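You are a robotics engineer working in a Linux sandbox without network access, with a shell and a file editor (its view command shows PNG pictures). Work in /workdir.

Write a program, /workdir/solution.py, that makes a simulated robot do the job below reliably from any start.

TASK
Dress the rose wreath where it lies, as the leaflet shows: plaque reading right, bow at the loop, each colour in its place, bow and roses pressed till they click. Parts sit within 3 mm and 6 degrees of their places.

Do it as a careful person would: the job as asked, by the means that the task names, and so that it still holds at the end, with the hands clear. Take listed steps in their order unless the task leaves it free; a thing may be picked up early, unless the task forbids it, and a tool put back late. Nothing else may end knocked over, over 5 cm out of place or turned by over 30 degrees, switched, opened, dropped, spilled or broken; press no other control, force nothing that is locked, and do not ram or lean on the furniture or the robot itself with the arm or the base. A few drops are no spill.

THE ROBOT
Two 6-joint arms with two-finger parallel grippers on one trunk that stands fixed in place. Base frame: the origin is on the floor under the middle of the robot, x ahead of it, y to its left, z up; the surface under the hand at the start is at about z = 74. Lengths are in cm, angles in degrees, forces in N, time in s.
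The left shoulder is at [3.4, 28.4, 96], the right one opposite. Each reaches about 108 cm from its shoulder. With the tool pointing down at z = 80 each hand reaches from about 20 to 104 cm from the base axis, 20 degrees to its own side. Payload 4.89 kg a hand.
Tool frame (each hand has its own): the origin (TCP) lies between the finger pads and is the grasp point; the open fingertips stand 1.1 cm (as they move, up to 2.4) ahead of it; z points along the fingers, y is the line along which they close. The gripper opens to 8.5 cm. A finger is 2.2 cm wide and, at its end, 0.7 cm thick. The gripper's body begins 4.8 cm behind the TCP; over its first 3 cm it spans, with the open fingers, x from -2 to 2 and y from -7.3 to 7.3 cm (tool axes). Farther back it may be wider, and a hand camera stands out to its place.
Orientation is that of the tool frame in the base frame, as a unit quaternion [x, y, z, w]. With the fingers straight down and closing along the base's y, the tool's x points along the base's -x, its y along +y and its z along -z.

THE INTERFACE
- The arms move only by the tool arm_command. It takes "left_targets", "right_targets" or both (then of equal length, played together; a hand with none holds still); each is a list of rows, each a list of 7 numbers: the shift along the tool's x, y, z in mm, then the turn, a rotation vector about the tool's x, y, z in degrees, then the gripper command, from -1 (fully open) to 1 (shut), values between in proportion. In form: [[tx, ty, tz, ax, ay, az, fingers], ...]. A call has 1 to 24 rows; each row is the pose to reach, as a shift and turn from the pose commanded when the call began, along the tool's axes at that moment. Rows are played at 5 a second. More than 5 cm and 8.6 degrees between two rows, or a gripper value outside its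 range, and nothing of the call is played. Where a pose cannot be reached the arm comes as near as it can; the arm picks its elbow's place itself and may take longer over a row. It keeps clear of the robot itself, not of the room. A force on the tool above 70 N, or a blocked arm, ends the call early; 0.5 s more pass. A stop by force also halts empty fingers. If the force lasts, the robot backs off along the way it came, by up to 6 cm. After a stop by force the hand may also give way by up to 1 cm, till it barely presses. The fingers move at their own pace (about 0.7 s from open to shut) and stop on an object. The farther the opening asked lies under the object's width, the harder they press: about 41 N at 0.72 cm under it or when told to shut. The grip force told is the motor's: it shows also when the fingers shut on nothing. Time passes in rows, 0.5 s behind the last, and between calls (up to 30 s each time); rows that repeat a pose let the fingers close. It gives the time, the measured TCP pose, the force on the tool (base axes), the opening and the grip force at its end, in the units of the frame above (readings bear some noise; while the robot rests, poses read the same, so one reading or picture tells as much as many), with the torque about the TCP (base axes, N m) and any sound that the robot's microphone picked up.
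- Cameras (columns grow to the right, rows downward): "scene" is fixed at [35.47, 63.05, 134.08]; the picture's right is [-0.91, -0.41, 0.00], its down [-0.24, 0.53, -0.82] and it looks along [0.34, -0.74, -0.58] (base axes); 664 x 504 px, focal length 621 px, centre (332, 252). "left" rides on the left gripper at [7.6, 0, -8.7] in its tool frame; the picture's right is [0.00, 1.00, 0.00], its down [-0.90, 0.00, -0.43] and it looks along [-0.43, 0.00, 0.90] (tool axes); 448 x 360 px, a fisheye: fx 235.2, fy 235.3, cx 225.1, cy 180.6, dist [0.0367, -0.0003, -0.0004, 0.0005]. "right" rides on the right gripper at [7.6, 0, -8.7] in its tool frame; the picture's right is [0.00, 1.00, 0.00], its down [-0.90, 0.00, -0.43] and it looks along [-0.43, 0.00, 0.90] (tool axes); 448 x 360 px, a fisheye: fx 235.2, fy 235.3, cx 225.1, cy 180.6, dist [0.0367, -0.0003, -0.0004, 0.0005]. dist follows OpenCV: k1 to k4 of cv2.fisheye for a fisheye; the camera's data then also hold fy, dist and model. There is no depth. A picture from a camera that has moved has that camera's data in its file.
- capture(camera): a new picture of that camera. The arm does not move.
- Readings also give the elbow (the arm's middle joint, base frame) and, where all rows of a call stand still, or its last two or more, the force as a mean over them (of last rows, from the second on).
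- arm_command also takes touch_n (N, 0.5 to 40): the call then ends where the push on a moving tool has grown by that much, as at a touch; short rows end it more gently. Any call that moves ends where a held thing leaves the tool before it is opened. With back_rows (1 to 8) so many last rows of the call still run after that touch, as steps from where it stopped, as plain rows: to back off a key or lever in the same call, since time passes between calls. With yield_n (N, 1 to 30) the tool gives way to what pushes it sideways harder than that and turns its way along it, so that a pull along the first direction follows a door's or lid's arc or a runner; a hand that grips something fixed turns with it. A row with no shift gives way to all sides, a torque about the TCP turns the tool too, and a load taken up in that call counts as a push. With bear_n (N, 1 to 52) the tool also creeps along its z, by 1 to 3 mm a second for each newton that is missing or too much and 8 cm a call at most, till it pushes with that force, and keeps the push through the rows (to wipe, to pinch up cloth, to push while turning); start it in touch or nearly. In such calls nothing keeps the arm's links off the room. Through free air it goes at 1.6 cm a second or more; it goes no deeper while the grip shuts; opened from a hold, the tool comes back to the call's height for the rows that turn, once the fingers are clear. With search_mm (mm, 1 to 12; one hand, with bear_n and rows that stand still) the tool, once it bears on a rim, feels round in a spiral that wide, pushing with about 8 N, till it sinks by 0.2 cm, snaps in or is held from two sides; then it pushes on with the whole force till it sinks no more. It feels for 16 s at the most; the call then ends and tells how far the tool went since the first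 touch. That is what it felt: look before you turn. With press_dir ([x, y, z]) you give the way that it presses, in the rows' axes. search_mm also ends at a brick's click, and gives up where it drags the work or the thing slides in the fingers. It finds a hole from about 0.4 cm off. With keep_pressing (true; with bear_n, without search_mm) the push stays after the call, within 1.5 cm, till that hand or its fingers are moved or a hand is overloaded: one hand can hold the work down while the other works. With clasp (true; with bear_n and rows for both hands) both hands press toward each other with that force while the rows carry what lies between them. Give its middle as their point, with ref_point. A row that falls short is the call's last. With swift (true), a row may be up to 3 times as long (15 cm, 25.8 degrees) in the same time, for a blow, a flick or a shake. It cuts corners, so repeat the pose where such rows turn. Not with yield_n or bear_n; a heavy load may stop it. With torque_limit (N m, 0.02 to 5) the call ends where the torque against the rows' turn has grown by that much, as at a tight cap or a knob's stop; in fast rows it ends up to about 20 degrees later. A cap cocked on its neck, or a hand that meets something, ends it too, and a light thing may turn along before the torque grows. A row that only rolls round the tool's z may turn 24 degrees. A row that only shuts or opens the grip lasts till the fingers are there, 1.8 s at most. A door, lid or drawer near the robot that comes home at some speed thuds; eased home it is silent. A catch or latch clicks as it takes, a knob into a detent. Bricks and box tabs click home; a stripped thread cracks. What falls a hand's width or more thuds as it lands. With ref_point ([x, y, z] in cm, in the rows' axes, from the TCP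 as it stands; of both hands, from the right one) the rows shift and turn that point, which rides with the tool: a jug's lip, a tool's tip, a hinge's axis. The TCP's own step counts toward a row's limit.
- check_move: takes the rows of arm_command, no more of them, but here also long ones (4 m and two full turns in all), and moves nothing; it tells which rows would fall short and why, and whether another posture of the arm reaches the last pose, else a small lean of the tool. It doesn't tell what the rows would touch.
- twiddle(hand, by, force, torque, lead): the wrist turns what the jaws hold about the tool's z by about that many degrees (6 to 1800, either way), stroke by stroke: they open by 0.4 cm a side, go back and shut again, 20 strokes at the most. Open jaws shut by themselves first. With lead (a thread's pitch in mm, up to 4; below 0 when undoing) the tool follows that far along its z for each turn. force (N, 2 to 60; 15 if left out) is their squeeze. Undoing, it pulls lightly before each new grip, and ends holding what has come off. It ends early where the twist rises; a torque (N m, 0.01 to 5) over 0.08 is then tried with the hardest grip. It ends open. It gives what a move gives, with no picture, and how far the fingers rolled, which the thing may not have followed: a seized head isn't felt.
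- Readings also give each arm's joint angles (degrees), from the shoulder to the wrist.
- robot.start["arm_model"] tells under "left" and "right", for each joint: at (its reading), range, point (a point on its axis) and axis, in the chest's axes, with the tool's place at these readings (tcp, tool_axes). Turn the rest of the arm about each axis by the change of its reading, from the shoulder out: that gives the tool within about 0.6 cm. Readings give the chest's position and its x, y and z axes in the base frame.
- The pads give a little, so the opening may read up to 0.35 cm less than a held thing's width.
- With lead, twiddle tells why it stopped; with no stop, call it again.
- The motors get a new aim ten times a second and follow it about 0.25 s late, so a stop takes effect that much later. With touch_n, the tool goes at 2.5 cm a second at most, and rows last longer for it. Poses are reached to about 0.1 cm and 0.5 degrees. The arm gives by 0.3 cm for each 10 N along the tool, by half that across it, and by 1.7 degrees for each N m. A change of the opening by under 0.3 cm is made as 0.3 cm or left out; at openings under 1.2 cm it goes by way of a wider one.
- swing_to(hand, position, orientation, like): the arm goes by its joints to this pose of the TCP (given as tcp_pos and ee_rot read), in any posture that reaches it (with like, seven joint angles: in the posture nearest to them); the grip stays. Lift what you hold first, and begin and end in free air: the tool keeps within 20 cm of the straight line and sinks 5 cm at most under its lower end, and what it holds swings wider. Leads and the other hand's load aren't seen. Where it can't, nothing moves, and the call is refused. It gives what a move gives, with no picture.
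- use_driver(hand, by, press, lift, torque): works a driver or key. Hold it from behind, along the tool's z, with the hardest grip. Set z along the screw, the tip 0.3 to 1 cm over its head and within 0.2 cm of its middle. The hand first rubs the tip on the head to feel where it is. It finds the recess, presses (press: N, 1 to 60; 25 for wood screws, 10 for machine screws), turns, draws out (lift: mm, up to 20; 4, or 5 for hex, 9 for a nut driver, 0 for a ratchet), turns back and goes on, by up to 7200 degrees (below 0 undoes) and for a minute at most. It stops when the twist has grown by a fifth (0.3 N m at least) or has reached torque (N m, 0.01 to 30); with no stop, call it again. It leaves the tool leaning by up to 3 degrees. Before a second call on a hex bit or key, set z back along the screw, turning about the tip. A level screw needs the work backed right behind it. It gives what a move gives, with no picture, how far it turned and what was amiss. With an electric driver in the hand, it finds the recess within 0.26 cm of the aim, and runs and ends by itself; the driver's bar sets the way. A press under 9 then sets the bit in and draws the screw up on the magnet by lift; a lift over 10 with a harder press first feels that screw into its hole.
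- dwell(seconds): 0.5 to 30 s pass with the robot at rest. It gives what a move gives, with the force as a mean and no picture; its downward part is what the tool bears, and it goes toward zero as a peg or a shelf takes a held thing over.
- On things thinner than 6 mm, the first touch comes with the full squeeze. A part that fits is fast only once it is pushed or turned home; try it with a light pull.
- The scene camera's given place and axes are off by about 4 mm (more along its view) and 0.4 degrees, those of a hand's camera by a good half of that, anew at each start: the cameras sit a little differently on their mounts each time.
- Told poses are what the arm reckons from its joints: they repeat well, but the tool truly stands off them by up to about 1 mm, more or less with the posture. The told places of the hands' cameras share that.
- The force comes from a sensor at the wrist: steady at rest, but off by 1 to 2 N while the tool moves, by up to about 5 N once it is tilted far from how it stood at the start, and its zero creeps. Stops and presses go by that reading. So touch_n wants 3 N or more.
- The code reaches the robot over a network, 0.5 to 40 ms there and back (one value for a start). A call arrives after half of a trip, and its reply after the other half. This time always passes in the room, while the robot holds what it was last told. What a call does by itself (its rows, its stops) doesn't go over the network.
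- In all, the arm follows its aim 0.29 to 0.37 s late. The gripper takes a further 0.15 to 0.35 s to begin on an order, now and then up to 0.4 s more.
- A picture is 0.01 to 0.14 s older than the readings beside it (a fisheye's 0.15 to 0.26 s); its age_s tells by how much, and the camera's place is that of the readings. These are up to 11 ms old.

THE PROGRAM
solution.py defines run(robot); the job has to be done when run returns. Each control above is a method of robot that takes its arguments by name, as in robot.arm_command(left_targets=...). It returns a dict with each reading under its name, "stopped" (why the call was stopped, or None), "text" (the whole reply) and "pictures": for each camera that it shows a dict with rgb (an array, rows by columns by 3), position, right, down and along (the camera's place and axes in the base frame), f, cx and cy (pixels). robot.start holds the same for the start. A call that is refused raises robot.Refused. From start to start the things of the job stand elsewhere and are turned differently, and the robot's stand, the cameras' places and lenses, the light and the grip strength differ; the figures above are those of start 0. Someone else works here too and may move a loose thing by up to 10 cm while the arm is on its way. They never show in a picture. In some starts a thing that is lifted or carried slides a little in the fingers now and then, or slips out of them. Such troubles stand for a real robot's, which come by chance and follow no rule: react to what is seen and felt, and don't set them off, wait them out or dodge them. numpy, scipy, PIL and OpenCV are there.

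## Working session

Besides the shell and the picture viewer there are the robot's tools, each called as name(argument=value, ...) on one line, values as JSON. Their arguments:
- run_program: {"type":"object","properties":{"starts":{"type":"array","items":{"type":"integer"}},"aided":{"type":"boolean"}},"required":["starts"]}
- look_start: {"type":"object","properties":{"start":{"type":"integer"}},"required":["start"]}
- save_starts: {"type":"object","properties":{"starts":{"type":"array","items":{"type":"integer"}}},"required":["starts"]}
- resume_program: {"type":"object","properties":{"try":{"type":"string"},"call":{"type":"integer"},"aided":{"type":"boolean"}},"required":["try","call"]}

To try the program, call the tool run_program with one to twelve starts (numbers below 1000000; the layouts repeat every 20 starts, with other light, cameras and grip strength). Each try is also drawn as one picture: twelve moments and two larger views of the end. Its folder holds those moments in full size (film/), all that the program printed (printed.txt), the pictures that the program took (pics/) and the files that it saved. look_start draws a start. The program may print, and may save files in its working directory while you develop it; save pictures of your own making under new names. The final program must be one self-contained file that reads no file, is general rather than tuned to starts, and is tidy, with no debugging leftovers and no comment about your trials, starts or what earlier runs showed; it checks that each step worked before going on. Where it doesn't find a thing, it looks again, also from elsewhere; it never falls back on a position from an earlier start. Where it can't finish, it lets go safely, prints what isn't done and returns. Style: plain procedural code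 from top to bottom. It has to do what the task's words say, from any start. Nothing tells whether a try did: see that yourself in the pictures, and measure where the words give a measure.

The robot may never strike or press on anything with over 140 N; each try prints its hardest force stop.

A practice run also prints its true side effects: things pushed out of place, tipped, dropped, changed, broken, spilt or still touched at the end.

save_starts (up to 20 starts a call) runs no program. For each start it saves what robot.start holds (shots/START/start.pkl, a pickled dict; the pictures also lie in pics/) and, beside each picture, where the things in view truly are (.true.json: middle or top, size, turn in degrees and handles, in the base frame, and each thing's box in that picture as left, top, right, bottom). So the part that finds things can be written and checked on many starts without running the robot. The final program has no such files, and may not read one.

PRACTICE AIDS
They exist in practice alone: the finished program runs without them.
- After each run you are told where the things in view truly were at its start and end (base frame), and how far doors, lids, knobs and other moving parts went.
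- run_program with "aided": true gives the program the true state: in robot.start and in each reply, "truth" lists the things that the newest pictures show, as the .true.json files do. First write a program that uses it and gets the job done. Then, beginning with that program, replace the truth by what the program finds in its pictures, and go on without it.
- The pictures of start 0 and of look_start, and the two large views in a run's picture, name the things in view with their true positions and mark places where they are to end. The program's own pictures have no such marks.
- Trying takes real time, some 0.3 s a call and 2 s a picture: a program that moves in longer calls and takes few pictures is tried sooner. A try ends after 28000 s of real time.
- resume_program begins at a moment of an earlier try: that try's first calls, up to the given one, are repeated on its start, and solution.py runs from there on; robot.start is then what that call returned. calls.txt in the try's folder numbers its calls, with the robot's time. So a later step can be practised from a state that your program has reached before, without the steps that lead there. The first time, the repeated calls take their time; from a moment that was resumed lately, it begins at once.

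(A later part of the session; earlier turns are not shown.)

```bash
cd /workdir/dev; cat parts.py
```

```text
# ---------------------------------------------------------------- colours

# Each material's range of log(R/G), log(B/G), with grey half way between the ring's white and the board's blue.
TINTS = {"board": [(-0.15, 0.11), (-0.02, 0.02)], "white": [(0.02, -0.01), (0.10, -0.12)],
         "wood": [(0.17, -0.23), (0.50, -0.85)], "leaf": [(-0.02, -0.22), (-0.09, -0.85)],
         "yellow": [(0.11, -0.29), (0.35, -1.20)], "pink": [(0.25, 0.08), (1.10, 0.35)],
         "purple": [(0.15, 0.22), (0.55, 0.85)], "plaque": [(0.06, 0.05), (0.08, 0.17)],
         "bow": [(-0.38, 0.00), (-1.30, -0.03)]}


def tint(rgb):
    light = np.log(rgb.astype(np.float32) + 6)
    return light[..., ::2] - light[..., 1:2]


def colour_cast(pics, ring):
    """The tint that a camera gives to grey, taken from the ring's face and the board round it."""
    white = np.concatenate([HOLES[:9] * f for f in (0.8, 0.88, 1.12, 1.2)])
    board = np.concatenate([HOLES[1:9] * f - 1.4 * UP for f in (1.45, 1.5, 1.55)])
    middles = []
    for points in (white, board):
        rgb = np.concatenate([sample(blur(pic["rgb"], 1), project(pic, on_ring(ring, points))[None])[0] for pic in pics])
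        middles.append(np.median(tint(rgb[rgb.mean(1) > 45]), 0))
    return np.mean(middles, 0)


def materials(rgb, cast):
    """For each material, how likely each pixel is to show it."""
    rgb = blur(rgb, 0.7)
    seen = tint(rgb) - cast
    noise = 0.022 + 1.5 / (rgb.mean(2) + 6)
    odds = {}
    for name, (a, b) in TINTS.items():
        line = np.subtract(b, a)
        along = np.clip((seen - a) @ line / (line @ line), 0, 1)
        odds[name] = (1 + (((seen - a - along[..., None] * line) ** 2).sum(2) / noise ** 2) / 6) ** -4
    total = sum(odds.values())
    lit = np.clip((rgb.max(2) - 22) / 14, 0, 1)
    return {name: (lit * v / total).astype(np.float32) for name, v in odds.items()} | {"lit": lit}


# ---------------------------------------------------------------- the parts
# A part's frame: the origin in the middle of its underside, z up, x towards the loop once it is in place.

def circle(radius, z, count=12, y=0.0):
    a = np.arange(count) * 2 * np.pi / count
    return np.c_[radius * np.cos(a), radius * np.sin(a) + y, np.full(count, z)]


def box(xs, ys, zs):
    return np.array([(x, y, z) for x in xs for y in ys for z in zs], float)


def peg(length, y=0.0):
    return np.concatenate([circle(0.25, 0, 8, y), circle(0.25, 0.1 - length, 8, y), circle(0.17, -length, 8, y)])


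def rose_shape():
    head = [circle(r, z) for r, z in ((0.7, 0.05), (1.3, 0.4), (1.72, 0.95), (1.45, 1.4), (0.7, 1.72))]
    return [np.concatenate(head)]


def bow_shape():
    band = [(0.4, 0.62), (1.7, 0.22), (2.35, 0.2), (2.6, 0.68), (2.35, 1.16), (1.7, 1.14), (0.4, 0.72)]
    edges = [box(np.array([-1, 1]) * (0.22 + 0.3 * y), [y], [z]) for y, z in band]
    half = [np.concatenate(pair) for pair in zip(edges, edges[1:])]
    half += [np.array([(-0.3, 0.0, 0), (-0.1, 0.45, 0), (-2.5, 1.35, 0), tip]) for tip in ((-2.7, 2.15, 0), (-3.2, 0.95, 0))]
    return half + [piece * [1, -1, 1] for piece in half] + [box((-0.5, 0.5), (-0.42, 0.42), (0.1, 1.15))]


def plaque_outline(z, inset=0.0):
    corner = circle(1.15 - inset, z, 16)
    return np.concatenate([corner + shift for shift in box((-0.65, 0.65), (-2.8, 2.8), [0])])


# "body" shows the colour that the part goes by, "wood" is the rest of it.
ROSE = dict(body=rose_shape(), wood=[peg(1.0), circle(0.8, 0)], pegs=[0.0], peg_length=1.0, middle=0.9, top=1.8,
            lies_at=51, radius=1.75, blob=0.9, round=True)
BOW = dict(body=bow_shape(), wood=[peg(1.0)], pegs=[0.0], peg_length=1.0, middle=0.6, top=1.2,
           lies_at=58, radius=3.2, blob=1.0, round=False)
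PLAQUE = dict(body=[plaque_outline(0.6)], wood=[np.r_[plaque_outline(0), plaque_outline(0.6)], peg(0.8, 2.4), peg(0.8, -2.4)],
              pegs=[2.4, -2.4], peg_length=0.8, middle=0.5, top=0.6, lies_at=27, radius=4.1, blob=1.5, round=False)
PARTS = {"pink": ROSE, "yellow": ROSE, "purple": ROSE, "bow": BOW, "plaque": PLAQUE}
for shape in PARTS.values():
    shape["outward"] = [np.array([unit(v) for v in piece - piece.mean(0)]) for piece in shape["body"]]

# What is printed in white on the plaque: a border, and a word whose characters here stand for 0.1 by 0.2 cm.
BORDER = np.r_[box((-1.54, 1.54), np.linspace(-2.8, 2.8, 20), [0.6]), box(np.linspace(-0.7, 0.7, 8), (-3.7, 3.7), [0.6])]
WORD = ["     +####+++##+                                                  ",
        "   ####+     +##                                                  ",
        " +###        ###        +++#+        +###                         ",
        "+##+   +++  +###    +      ##+      +###                          ",
        "###     +#+ ###   ###+     ##+      ##+   ++                     +",
        "##+     +# +##   ####      ## +#+++##+ +##+++##+++  +++++ +#+ +##+",
        "+##+  +++ +##   ####      ##++#+  ##+ +##   ##+ +++++ +#+ ++ +#+  ",
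        "  ++++    ##+ +####    +###  ##  +##++###  +##   +##  ++ +#  ##   ",
        "         +##++#+ +#++####+    ++   +   +++                        ",
        "          +#+                                                     "]

PALM = ((-2.0, 2.0), (-7.4, 7.4), (-9.0, -4.8))


def finger_boxes(opening):
    """The fingers as boxes in the tool's frame: tip, pad with its back, and knuckle."""
    w, tip = opening / 2, tip_ahead(opening)
    half = [((-1.1, 1.1), (w, w + 0.7), (tip - 0.7, tip)), ((-1.1, 1.1), (w, w + 1.45), (tip - 4.2, tip - 0.7)),
            ((-2.0, 2.0), (w, w + 3.4), (tip - 6.5, tip - 4.2))]
    return half + [(xs, (-ys[0], -ys[1]), zs) for xs, ys, zs in half]


def part_points(kind, place):
    """The corners of a part."""
    return place[0] + np.concatenate(PARTS[kind]["body"] + PARTS[kind]["wood"]) @ place[1].T


def unhidden(pic, hand_pose, opening, load=None):
    """The pixels of a hand's picture that its own gripper and its load leave free."""
    p, R = hand_pose
    mask = np.ones(pic["rgb"].shape[:2], np.uint8)
    pieces = [box(*[np.linspace(*ends, 4) for ends in sides]) for sides in finger_boxes(opening) + [PALM]]
    for piece in pieces + ([part_points(*load)] if load else []):
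        cv2.fillConvexPoly(mask, cv2.convexHull(np.round(project(pic, p + piece @ R.T)).astype(np.int32)), 0)
    return mask.astype(np.float32)


def window(pic, middle, half, cell):
    """A cut-out round a place as a pinhole camera would see it, with what each pixel is made of."""
    reach = np.linalg.norm(middle - pic["at"])
    axes = swing(pic["axes"][:, 2], middle - pic["at"]) @ pic["axes"]
    flat = level_grid([0, 0, reach], half, cell).transpose(1, 0, 2)
    uv = project(pic, pic["at"] + flat @ axes.T)
    rgb = sample(pic["rgb"], uv)
    lens = np.array([[reach / cell, 0, len(flat) // 2], [0, reach / cell, len(flat) // 2], [0, 0, 1]]) @ axes.T
    view = dict(rgb=rgb, lens=lens, at=pic["at"], **materials(rgb, pic["cast"]))
    view["free"] = view["lit"] * sample(pic["free"], uv)
    return view


def pixels(view, points):
    h = (points - view["at"]) @ view["lens"].T
    return h[:, :2] / h[:, 2:]


def silhouette(view, pieces):
    """The pixels that convex pieces cover in a cut-out."""
    mask = np.zeros(view["rgb"].shape[:2], np.uint8)
    if pieces:
        corners = np.round(16 * pixels(view, np.concatenate(pieces))).astype(np.int32)
        first = 0
        for piece in pieces:
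            cv2.fillConvexPoly(mask, cv2.convexHull(corners[first:first + len(piece)]), 1, cv2.LINE_8, 4)
            first += len(piece)
    return mask


def climb(score, start, spread, rounds, crowd=20):
    """Seeks the highest score near a start by a shrinking random search."""
    random = np.random.default_rng(0)
    middle, spread = np.array(start, float), np.array(spread, float)
    best = (score(middle), middle)
    for _ in range(rounds):
        tries = middle + spread * random.standard_normal((crowd, len(middle)))
        scores = np.array([score(x) for x in tries])
        good = tries[np.argsort(-scores)[:crowd // 4]]
        spread = 0.6 * spread + 0.4 * np.sqrt(((good - middle) ** 2).mean(0))
        middle = good.mean(0)
        best = max(best, (scores.max(), good[0]), (score(middle), middle), key=lambda pair: pair[0])
    return best


def nudged(kind, place, x):
    """A part's place shifted by x[:3] and turned about its middle by x[3:6] degrees."""
    p, R = place
    middle = PARTS[kind]["middle"]
    R1 = R @ cv2.Rodrigues(np.radians(x[3:6]))[0]
    return p + x[:3] + middle * (R[:, 2] - R1[:, 2]), R1


def disc(width):
    return cv2.getStructuringElement(cv2.MORPH_ELLIPSE, (width, width))


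def greener(rgb, petals):
    """How plainly each pixel is both greener and darker than the petals."""
    red, grey = tint(blur(rgb, 1))[..., 0], rgb.mean(2)
    return np.clip((np.median(red[petals]) - red) / 0.04 - 0.7, 0, 1) * (grey < np.median(grey[petals]))


def white_lines(rgb):
    return cv2.morphologyEx(np.log(blur(rgb.mean(2), 0.7) + 12), cv2.MORPH_TOPHAT, disc(11))


def prepare(views, kind):
    """Adds to each cut-out what its pixels say for and against the part's face, body, wood and underside.
    Other parts may hide it, and broad wood may lie behind a peg, so these say nothing."""
    for view in views:
        body, wood, leaf = view[kind], view["wood"], view["leaf"]
        free = view["free"] * (1 - sum(view[other] for other in ("pink", "purple", "bow") if other != kind))
        broad = cv2.morphologyEx(blur(wood, 1.5), cv2.MORPH_OPEN, disc(17))
        calyx, unsure = leaf, 0
        if kind == "plaque":
            body, broad = cv2.morphologyEx(body, cv2.MORPH_CLOSE, disc(9)), 0
            view["for border"] = view["free"] * np.minimum(blur(white_lines(view["rgb"]), 1.3), 0.25) * cv2.dilate(body, disc(5))
        if kind == "yellow" and body.max() > 0.5:
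            calyx = leaf + body * greener(view["rgb"], body > 0.5)
            body, unsure = body + leaf - calyx, wood - broad
        view["for face"] = free * (2 * body + unsure - 1)
        view["for body"] = view["for face"] + free * PARTS[kind]["round"] * 1.5 * calyx
        view["for wood"] = free * (2 * (wood + view["yellow"] + (kind != "plaque") * leaf) - broad - 1)
        view["for underside"] = free * (2 * (wood + calyx) + view["yellow"] * (1 - calyx) - broad - 1) - view["for body"]


def outlines(view, kind, place, swell=0.0):
    """The pixels of the part's body and of its wood, and how squarely its face is seen. Swell allows for blurred colours."""
    (p, R), part = place, PARTS[kind]
    facing = unit(view["at"] - p - part["middle"] * R[:, 2]) @ R[:, 2]
    body = [p + (piece + swell * outward) @ R.T for piece, outward in zip(part["body"], part["outward"])]
    return (silhouette(view, [] if kind == "plaque" and facing < 0 else body) > 0,
            silhouette(view, [p + piece @ R.T for piece in part["wood"]]) > 0, facing)


import os; BW=float(os.environ.get('BW',120)); SW=float(os.environ.get('SW',1))
def agreement(views, kind, place, swell=0.0):
    """How well the part at this place explains the cut-outs, in pixels."""
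    total = 0.0
    for view in views:
        body, wood, facing = outlines(view, kind, place, swell)
        total += view["for face" if facing > 0.5 else "for body"][body].sum() + (SW if kind == "plaque" else 1) * view["for wood"][wood & ~body].sum()
        if facing < 0:
            total += view["for underside"][wood & body].sum()
        elif kind == "plaque":
            total += BW * facing * sample(view["for border"], pixels(view, place[0] + BORDER @ place[1].T)[None]).sum()
    return total


def likeness(view, kind, place):
    """The share of the part's visible outline that has the part's colours, and the share that is visible."""
    body, wood, facing = outlines(view, kind, place)
    mask, votes = (body, view["for body"]) if facing > 0.15 else (body | wood, np.maximum(view["for body"], view["for wood"]))
    seen = view["free"][mask].sum()
    return 0.5 + 0.5 * votes[mask].sum() / max(seen, 1), seen / max(mask.sum(), 1)


def blob_middle(pics, colours, guess, radius):
    """The place where the lines of sight to these colours meet."""
    for _ in range(3):
        A, b = 0.02 * np.eye(3), 0.02 * guess
        for pic in pics:
            view = window(pic, guess, radius + 1.5, 0.12)
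            weight = cv2.erode(sum(view[colour] for colour in colours) * view["free"], np.ones((2, 2), np.uint8))
            rows, columns = np.indices(weight.shape)
            weight = weight * (np.hypot(rows - len(rows) // 2, columns - len(rows) // 2) < (radius + 1.2) / 0.12)
            if weight.sum() > 25:
                ray = unit(np.linalg.solve(view["lens"], [(weight * columns).sum(), (weight * rows).sum(), weight.sum()]))
                across = np.eye(3) - np.outer(ray, ray)
                A, b = A + across, b + across @ pic["at"]
        guess = np.linalg.solve(A, b)
    return guess


def attitudes(kind, tilts):
    """A spread of ways in which the part may lie, within this range of tilts."""
    count = 80 if PARTS[kind]["round"] else 60
    z = 1 - (np.arange(count) + 0.5) * 2 / count
    ups = np.c_[np.sqrt(1 - z * z) * np.cos(2.4 * np.arange(count)), np.sqrt(1 - z * z) * np.sin(2.4 * np.arange(count)), z]
    yaws = [0] if PARTS[kind]["round"] else np.arange(0, 360 if kind == "bow" else 180, 20)
    return [swing(UP, up) @ turn(UP, yaw) for up in ups if tilts[0] <= angle(up, UP) <= tilts[1] for yaw in yaws]


def fit_shape(pics, kind, guess, colours, tilts):
    """The part's place and axes from pictures taken from several sides, and how well they fit (0 to 1).
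    A part that seems nearly level is taken to be level."""
    part = PARTS[kind]
    middle = blob_middle(pics, colours, guess, part["radius"])
    views = [window(pic, middle, part["radius"] + 1.3, 0.06) for pic in pics]
    prepare(views, kind)
    heart = np.array([-0.65 if kind == "bow" else 0, 0, part["middle"]])
    places = [(middle - R @ heart, R) for R in attitudes(kind, tilts)]
    places.sort(key=lambda place: -agreement(views, kind, place))
    spin = 0 if part["round"] else 1
    results = []
    for place in places:
        if len(results) < 5 and all(unlike(kind, place[1], R) > 35 for _, _, R in results):
            score, x = climb(lambda x: agreement(views, kind, nudged(kind, place, x)), np.zeros(6),
                             [0.2, 0.2, 0.2, 9, 9, 9 * spin], 9, 16)
            results.append((score * (1 + 0.04 * place[1][2, 2]), nudged(kind, place, x), place[1]))
    place = max(results, key=lambda result: result[0])[1]
    _, x = climb(lambda x: agreement(views, kind, nudged(kind, place, x), x[6]), np.zeros(7),
                 [0.1, 0.1, 0.15, 4, 4, 3 * spin, 0.06], 25, 24)
    place = nudged(kind, place, x)
    up = place[1][:, 2]
    if abs(up[2]) > (0.9 if part["round"] else 0.993):
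        level = swing(up, np.sign(up[2]) * UP) @ place[1]
        place = place[0] + part["middle"] * (up - level[:, 2]), level
        _, x = climb(lambda x: agreement(views, kind, nudged(kind, place, x), x[6]), np.zeros(7),
                     [0.12, 0.12, 0.12, 0, 0, 1.5 * spin, 0.06], 15)
        place = nudged(kind, place, x)
    return place, np.median([likeness(view, kind, place)[0] for view in views])


def fit_part(pics, kind, guess):
    """As fit_shape. The plaque is sought by its face first, then by its wood too, and its x goes to the top of its word."""
    if kind != "plaque":
        return fit_shape(pics, kind, guess, [kind], (0, 180))
    fit = fit_shape(pics, kind, guess, ["plaque"], (0, 78))
    if max(reading(pics, fit[0])) < 0.5:
        fit = max(fit, fit_shape(pics, kind, guess, ["plaque", "wood"], (70, 180)), key=lambda option: option[1])
    (p, R), quality = fit
    return (p, R @ turn(UP, 180 * np.argmax(reading(pics, (p, R))))), quality


def unlike(kind, A, B):
    return angle(A[:, 2], B[:, 2]) if PARTS[kind]["round"] else np.linalg.norm(rotvec(A.T @ B))


def reading(pics, place):
    """How well the plaque at this place shows its word upright and how well upside down (0 to 1)."""
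    p, R = place
    face = box(np.linspace(1.5, -1.5, 61), np.linspace(3.7, -3.7, 149), [0.6]).reshape(61, 149, 3)
    word = blur(cv2.resize(np.float32([[" +#".index(c) for c in line] for line in WORD]), None, fx=2, fy=4), 1.5)
    inks = [blur(white_lines(sample(pic["rgb"], project(pic, p + face @ R.T))), 1) for pic in pics]
    return [np.mean([cv2.matchTemplate(ink[::way, ::way].copy(), word, cv2.TM_CCOEFF_NORMED).max() for ink in inks])
            for way in (1, -1)]
```

```bash
cd /workdir/dev; cat seek.py; cat plan.py
```

```text
def spot_parts(pics, middle, half):
    """The parts that the pictures show round a place, as (kind, place), the plainest first."""
    cell, layers = 0.2, []
    maps = [materials(pic["rgb"], pic["cast"]) for pic in pics]
    for height in (-1.0, -0.3, 0.4):
        grid = level_grid(middle + height * UP, half, cell)
        shown, seen = {kind: 0 for kind in PARTS}, 0
        for pic, colours in zip(pics, maps):
            uv, rays = project(pic, grid), grid - pic["at"]
            weight = sample(pic["free"], uv) * np.clip(-rays[..., 2] / np.linalg.norm(rays, axis=-1) - 0.5, 0, 0.2) * 5
            seen = seen + weight * sample(colours["lit"], uv)
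            shown = {kind: shown[kind] + weight * sample(colours[kind], uv) for kind in PARTS}
        layers.append((grid, {kind: blur(shown[kind], PARTS[kind]["blob"] / cell)
                              / np.maximum(blur(seen, PARTS[kind]["blob"] / cell), 0.5) for kind in PARTS}))
    found, places = [], np.array([grid for grid, _ in layers])
    for kind in PARTS:
        strength = np.array([shares[kind] for _, shares in layers])
        strength[:, strength.max(0) < cv2.dilate(strength.max(0), np.ones((9, 9)))] = 0
        for _ in range(12):
            best = np.unravel_index(np.argmax(strength), strength.shape)
            if strength[best] < (0.55 if kind == "wood" else 0.28):
                break
            found.append((kind, places[best], float(strength[best])))
            strength[np.linalg.norm(places[..., :2] - places[best][:2], axis=-1) < 1.5 * PARTS[kind]["radius"]] = 0
    return [(kind, p) for kind, p, _ in sorted(found, key=lambda part: -part[2])]


def warmth(rgb):
    """How much warmer in colour than the table in the first rows each pixel is, shadows allowed for."""
    light = np.log(rgb.mean(2) + 6)
    shade = np.clip(np.percentile(light[:60], 80) - light, -0.3, 1.1)
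    seen = tint(rgb) - shade[..., None] * np.float32([0.085, -0.15])
    red, blue = np.moveaxis(seen - np.median(seen[:60], (0, 1)), -1, 0)
    return np.clip(np.min([1.6 * red, -blue, 4 * red + blue + 0.1], 0) / 0.16, 0, 1)


def sight_peg(pic, tip, up):
    """Finds a peg near where it is thought to be. Gives two points on its line, its tip and one further up, or None."""
    ray = unit(tip - pic["at"])
    across = unit(np.cross(up, ray))
    plane = np.array([np.cross(ray, across), across, ray])
    cell = 0.03
    flat = level_grid([0, 0, 0], 2.4, cell)
    rgb = sample(blur(pic["rgb"], 0.5), project(pic, tip + flat @ plane))
    warm = warmth(rgb)
    best = (0.3, None)
    for slant in range(-40, 41, 10):
        s, t, _ = np.moveaxis(level_grid([0, 0, 0], 0.9, cell) @ turn(UP, slant), -1, 0)
        zones = [(s > 0) & (s < 0.68) & (abs(t - middle) < half) for middle, half in ((0, 0.25), (0.4, 0.15), (-0.4, 0.15))]
        zones.append((s < 0) & (s > -0.25) & (abs(t) < 0.22))
        inside, *outside = [cv2.filter2D(warm, -1, zone / zone.sum()) for zone in zones]
        contrast = (inside - 0.75 * np.mean(outside, 0) - 0.25 * np.max(outside, 0)) * (np.linalg.norm(flat, axis=-1) < 1.3)
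        if contrast.max() > best[0]:
            best = (contrast.max(), np.r_[flat[np.unravel_index(np.argmax(contrast), contrast.shape)][:2], slant])
    state["contrast"] = best[0]
    if best[1] is None:
        return None
    shades = blur(np.dstack([warm, np.sqrt(rgb.mean(2))]), 1.0)
    rim = np.concatenate([box(np.arange(0.15, 0.75, 0.04), (-0.25, 0.25), [0]), box([0], np.arange(-0.12, 0.13, 0.03), [0])])
    flank = rim[:, 0] > 0
    outward = 0.04 * np.where(flank[:, None], rim * [0, 4, 0], [-1, 0, 0])

    def sharpness(x):
        places = (np.array([rim + outward, rim - outward]) @ turn(UP, x[2]).T)[..., :2] + x[:2]
        outer, inner = sample(shades, places[..., ::-1] / cell + len(flat) // 2)
        warmer, lighter = (inner - outer).T
        return np.tanh(np.hypot(np.maximum(warmer, 0), 0.3 * flank * lighter)).sum()
    _, x = climb(sharpness, best[1], [0.04, 0.04, 5], 20)
    return tip + (np.r_[x[:2], 0] + np.outer([0, 1], turn(UP, x[2])[:, 0])) @ plane


def fit_held(kind, held, shots):
    """Where the part sits in the tool's frame, from the pegs as the other hand saw them; None if the views disagree.
    Each shot is a picture and the holder's pose. What stays put while the holder rolls is the arms' own error."""
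    part = PARTS[kind]
    tips = np.array([(0, y, -part["peg_length"]) for y in part["pegs"]])
    sights = []
    for pic, (p, R) in shots:
        for tip in tips:
            line = sight_peg(pic, p + R @ (held[0] + held[1] @ tip), R @ held[1][:, 2])
            if line is not None:
                sights.append((pic["at"], p, R, tip, line))

    def misfit(x):
        origin, axes = nudged(kind, held, x)
        errors = []
        for eye, p, R, tip, line in sights:
            ray, up = unit(line[0] - eye), R @ axes[:, 2]
            across = unit(np.cross(line[1] - line[0], ray))
            along = np.cross(ray, across)
            off = p + R @ (origin + axes @ tip) + x[6:] - line[0]
            errors += [off @ across / 0.025, (off @ along - 0.17 * abs(up @ ray)) / 0.05, up @ across / 0.045]
        return np.r_[errors, x / [0.4, 0.4, 0.4, 12, 12, 3, 0.15, 0.15, 0.15]]
    while len(sights) >= 2 + len(tips):
        fit = least_squares(misfit, np.zeros(9), loss="soft_l1", f_scale=2.0)
        state["fit"] = fit
        errors = np.abs(fit.fun[:-9]).reshape(-1, 3).max(1)
        if errors.max() < 4:
            return nudged(kind, held, fit.x)
        del sights[np.argmax(errors)]
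    return None


# ---------------------------------------------------------------- planning
# A solid is (x, y, half length, half width, rounding, top), in the ring's frame.

FIXTURE = [(0, 0, 500, 500, 0, -2.2),                                   # table
           (3, 0, 15, 35, 0, -1.4),                                     # board
           (-3, 18, 5, 4.5, 0, -0.1), (-3, -18, 5, 4.5, 0, -0.1),       # rose holders
           (10, 18, 1.4, 1.4, 0, -0.1), (10, -18, 1.0, 1.6, 0, -0.3),   # rests of bow and plaque
           (0, 0, 0, 0, 9.5, 0), (10.7, 0, 0, 0, 1.7, 0),               # ring and loop
           (0, 0, 1.1, 5.2, 0, 0), (0, 4.3, 1.85, 0, 0.35, 0), (0, -4.3, 1.85, 0, 0.35, 0)]   # bar and dowels
RING_OUTSIDE, RING_INSIDE = 9.5, 5.2
LEAFLET_FOOT, TABLE_FRONT = 19.5, -39.5
ARM_ROOM = 58.5                                                         # to either side of the ring, short of the wall
# The leaflet's steps in their order: each part and its place on the ring.
SLOTS = [("plaque", np.zeros(3)), ("bow", HOLES[0])] + [
    (colour, HOLES[k]) for colour, ks in (("pink", (1, 4, 7)), ("yellow", (2, 5, 8)), ("purple", (3, 6))) for k in ks]
# Ways to grip: the sides from which the fingers close (0 is along the part's y), the point and the width that they
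# close on, how wide they open, the steps in which they shut, how far their tips should pass the point, how far they
# may be shifted off it, and the heights on the part that the tips must keep between.
# The fingers must meet a rose's petals at a standstill, or they may break.
ANY_SIDE = range(0, 360, 15)
GRIP = dict(sides=(0, 180), shift=0, cost=0, between=(-9, 9))
PEG_GRIP = dict(GRIP, point=(0, 0, -0.65), width=0.5, gape=2.2, steps=[0.0], bite=0.3, shift=0.7, cost=0.3, between=(-9, -0.1))
ROSE_GRIPS = [dict(GRIP, sides=ANY_SIDE, point=(0, 0, 0.95), width=3.3, gape=4.5, steps=[3.6, 3.3, 3.0, 2.7], bite=0.6, shift=0.5),
              dict(PEG_GRIP, sides=ANY_SIDE)]
GRIPS = {"pink": ROSE_GRIPS, "yellow": ROSE_GRIPS, "purple": ROSE_GRIPS,
         "bow": [dict(GRIP, point=(0, 0, 0.68), width=5.2, gape=6.6, steps=[5.5, 4.9], bite=0.45, shift=0.6),
                 dict(GRIP, sides=(90, 270), point=(0, 0, 0.62), width=1.3, gape=3.0, steps=[0.85], bite=0.45, cost=0.2, between=(0.1, 9)),
                 PEG_GRIP],
         "plaque": [dict(GRIP, sides=(90, 270), point=(0, 0, 0.3), width=3.55, gape=5.0, steps=[3.15], bite=0.3, shift=2.2),
                    dict(GRIP, point=(0, 0, 0.3), width=7.85, gape=8.5, steps=[7.45], bite=0.3, shift=0.6, cost=0.6)],
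         "wood": [dict(PEG_GRIP, point=(0, y, -0.65)) for y in PLAQUE["pegs"]]}
HAND_BOXES = [PALM, ((-4, 4), (-4, 4), (-25, -9)), ((6.3, 9.8), (-1.4, 1.4), (-12, -8)), ((-6, -3), (-1.5, 1.5), (-12.5, -8))]


@functools.lru_cache(maxsize=None)
def hand_points(*openings):
    """Points all over the gripper, in the tool's frame."""
    def fill(sides, spacing):
        return box(*[np.linspace(a, b, int(abs(b - a) / spacing) + 2) for a, b in sides])
    return np.concatenate([fill(sides, 2.5) for sides in HAND_BOXES]
                          + [fill(sides, 0.75 if i % 3 < 2 else 2) for w in openings for i, sides in enumerate(finger_boxes(w))])


def solids(hand):
    """The fixture, the parts that are in place and those that lie about."""
    ring, found = state["ring"][hand], list(FIXTURE)
    for slot in state["done"]:
        kind, (x, y, _) = SLOTS[slot]
        found += {"plaque": [(x, y, 0.65, 2.8, 1.15, 0.6)],
                  "bow": [(x, y, 0.95, 2.6, 0, 1.2), (x - 1.7, y, 1.5, 2.15, 0, 0.05)]}.get(kind, [(x, y, 0, 0, 1.8, 1.8)])
    for kind, p in state["loose"]:
        x, y, _ = (p - ring[:3]) @ turn(UP, ring[3])
        found.append((x, y, 0, 0, PARTS[kind]["radius"], 1.9))
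    return np.array(found)


def gaps(points, around):
    """The sideways gap between each point (in the ring's frame) and each solid."""
    outside = np.abs(points[:, None, :2] - around[:, :2]) - around[:, 2:4]
    reach = np.linalg.norm(np.maximum(outside, 0), axis=-1) + np.minimum(outside.max(-1), 0)
    return np.maximum(reach - around[:, 4], np.where(around[:, 4] == RING_OUTSIDE, RING_INSIDE - reach, -np.inf))


def room(hand, points, around, above=0.15):
    """The least sideways gap between the points and all that they are not above."""
    ring = state["ring"][hand]
    points = (points - ring[:3]) @ turn(UP, ring[3])
    leaflet = np.min(LEAFLET_FOOT + 0.5 * (points[:, 2] + 2.2) - points[:, 0]) - 0.5
    points = points[points[:, 2] < around[:, 5].max() + above]
    return gaps(points, around)[points[:, 2:] < around[:, 5] + above].min(initial=leaflet)


def strain(hand, p, R):
    """What a pose costs the arm: nothing in the middle of its range, infinity beyond it."""
    q = inverse(hand, p, R)
    limits = np.array(state["arms"][hand]["range"])[JOINTS]
    if q is None or q[2] < 14 or (q < limits[:, 0] + 6).any() or (q > limits[:, 1] - 6).any():
        return np.inf
    if np.abs(forward(hand, q)[3][2:, 1] - state["ring"][hand][1]).max() > ARM_ROOM:
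        return np.inf
    return max(0, 32 - q[2]) / 30 + 0.3 * (q[5] / 180) ** 2


def tool_pose(place, held):
    """The tool's pose that puts a held part at this place."""
    R = place[1] @ held[1].T
    return place[0] - R @ held[0], R


def plan_seat(hand, slot, held, grip):
    """The best pose of the tool with the held part in its slot, as (cost, pose)."""
    kind, hole = SLOTS[slot]
    ring, around = state["ring"][hand], solids(hand)
    points = hand_points(grip["width"], min(8.5, grip["width"] + 1))
    best = (np.inf, None)
    for yaw in range(0, 360, 15) if PARTS[kind]["round"] else [0]:
        p, R = tool_pose((on_ring(ring, hole), turn(UP, ring[3] + yaw)), held)
        world = p + points @ R.T
        short = max(0, ring[2] + 0.25 - world[:, 2].min())
        gap = room(hand, world + short * UP, around)
        cost = 2 * max(0, 0.9 - gap)
        if gap > 0.1 and cost < best[0]:
            best = min(best, (cost + strain(hand, p, R), (p, R)), key=lambda option: option[0])
    return best


def overturned(kind, tilt):
    """What it costs to hold a part at this angle to the fingers, if it cannot be laid down face up from there."""
    return max(0, abs(tilt) - 60 - PARTS[kind]["lies_at"]) / 8


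def grasps(kind, place, direct):
    """Ways to take the part where it lies: (cost, grip, the part in the tool's frame).
    Direct ones hold it so that it can go straight into its slot; others so that it can be laid down face up."""
    options = []
    for grip in GRIPS[kind]:
        tilts = range(-40, 41, 5) if direct else range(-180, 180, 5 if len(grip["sides"]) == 2 else 9)
        shifts = set(grip["shift"] * np.linspace(-1, 1, 5 if len(grip["sides"]) == 2 else 3))
        for side, tilt in itertools.product(grip["sides"], tilts):
            axes = turn(UP, side) @ turn([0, 1, 0], tilt) @ DOWN
            lean = angle(place[1] @ axes[:, 2], -UP)
            if lean > 48 or (grip["between"][0] > 0 and abs(tilt) > 45):
                continue
            cost = grip["cost"] + (lean / 35) ** 2 + ((tilt / 32) ** 2 if direct else overturned(kind, tilt))
            for bite, shift in itertools.product((0.6, 0.45, 0.3, 0.15), shifts):
                tip = grip["point"] + axes @ [shift, 0, bite]
                low, high = tip[2] + 1.1 * abs(axes[2, 0]) * np.array([-1, 1])
                if bite <= grip["bite"] and low > max(grip["between"][0], -0.15 if direct else -9) and high < grip["between"][1]:
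                    options.append((cost + 2 * (1 - bite / grip["bite"]) ** 2 + 0.3 * (shift / max(grip["shift"], 0.1)) ** 2,
                                    grip, (axes.T @ (tip_ahead(grip["width"]) * axes[:, 2] - tip), axes.T)))
    return options


def filled(kind):
    """Points all through a part."""
    pieces = PARTS[kind]["body"] + PARTS[kind]["wood"]
    points = np.concatenate([(t * piece[:, None] + (1 - t) * piece).reshape(-1, 3) for t in np.arange(4) / 6 for piece in pieces])
    return points[np.unique(np.round(points / 0.25).astype(int), axis=0, return_index=True)[1]]


def pinches(kind, place):
    """Ways to take the part that go by its outline alone, for where it lies too awkwardly for a proper grip.
    Good ones meet it at opposite points, well inside the pads."""
    options, points = [], filled(kind)
    for side, lean in itertools.product(ANY_SIDE, (0, -20, 20, -40, 40)):
        axes = (turn(UP, side) @ turn([0, 1, 0], lean) @ DOWN).T @ place[1]
        local = points @ axes.T
        x, y, z = local.T
        cost = 2.5 + (lean / 35) ** 2 + overturned(kind, angle(axes[:, 2], -UP))
        for shift, depth in itertools.product(np.arange(x.min() + 0.5, x.max() - 0.4, 0.45), np.arange(z.min() + 0.5, z.max(), 0.25)[:11]):
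            inset = np.minimum(1.1 - abs(x - shift), depth - z)
            width, inner, core = [np.ptp(y[inset > margin]) if inset.max() > margin else 0 for margin in (0, 0.3, 0.6)]
            if 0.6 < width < 7 and width - inner < 0.6:
                between = local[inset > 0]
                low, high = between[:, 1].min(), between[:, 1].max()
                askew = between[between[:, 1] < low + 0.15].mean(0) - between[between[:, 1] > high - 0.15].mean(0)
                top = int(width / 0.3)
                grip = dict(width=0.3 * top, gape=0.3 * (top + 4), steps=[0.3 * n for n in range(top + 2, 3, -1)] + [0.0])
                options.append((cost + 4 * (width - inner) + min(width - core, 1) + 1.5 * np.hypot(askew[0], askew[2]) / width
                                + 0.3 * abs(shift - x.mean()), grip, (tip_ahead(width) * UP - [shift, (low + high) / 2, depth], axes)))
    return options


def plan_grasp(hand, kind, place, slot=None):
    """The best grasp within the arm's reach, for this slot or else for laying the part down: (cost, (grip, pose, held)).
    Grasps that have been tried in vain count as worse."""
    around, best, weighed = solids(hand), (np.inf, None), 0
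    options = grasps(kind, place, slot is not None) + (pinches(kind, place) if slot is None else [])
    for cost, grip, held in sorted(options, key=lambda option: option[0]):
        if cost > best[0] - 0.05 or weighed > 150:
            break
        p, R = tool_pose(place, held)
        gap = room(hand, p + hand_points(grip["width"], grip["gape"]) @ R.T, around)
        cost += 2 * max(0, 0.7 - gap) if gap > 0.1 else np.inf
        cost += 0.5 * sum(np.linalg.norm(p - q) < 1.5 and np.linalg.norm(rotvec(R.T @ S)) < 25 for q, S in state["tried"])
        if cost < best[0] - 0.05:
            cost += strain(hand, p, R)
            weighed += 1
        if cost < best[0] - 0.05:
            cost += 0 if slot is None else plan_seat(hand, slot, held, grip)[0]
            best = min(best, (cost, (grip, (p, R), held)), key=lambda option: option[0])
    return best


def snags(place):
    """How often a part, or what looks like one, has been studied in vain at this place."""
    return sum(np.linalg.norm((place - p)[:2]) < 2.5 for p in state["snags"])


def loose_ones(kind):
    """The indices of the loose parts of a kind, the least troublesome first."""
    found = [i for i, (other, _) in enumerate(state["loose"]) if other == kind or (kind, other) == ("plaque", "wood")]
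    return sorted(found, key=lambda i: snags(state["loose"][i][1]))


def assign(slots):
    """Pairs open slots with loose parts of their kind so that the arms have to stretch least.
    Gives the pair to begin with, as (slot, the part's index in the list of loose ones, hands in order of merit)."""
    def stretch(hand, slot, i):
        places = (on_ring(state["ring"][hand], SLOTS[slot][1]), state["loose"][i][1])
        return sum((np.linalg.norm(p[:2] - [3.4, 40 * SIDE[hand]]) / 80) ** 6 for p in places)
    parts = loose_ones(SLOTS[slots[0]][0])[:len(slots)]
    pairs = min((list(zip(order, parts)) for order in itertools.permutations(slots)),
                key=lambda pairs: sum(min(stretch(hand, *pair) for hand in HANDS) for pair in pairs))
    places = [state["loose"][i][1] for _, i in pairs]
    slot, i = pairs[np.argmin([np.linalg.norm(p - state["ring"]["left"][:3]) + 15 * snags(p) for p in places])]
    return slot, i, sorted(HANDS, key=lambda hand: stretch(hand, slot, i))
```

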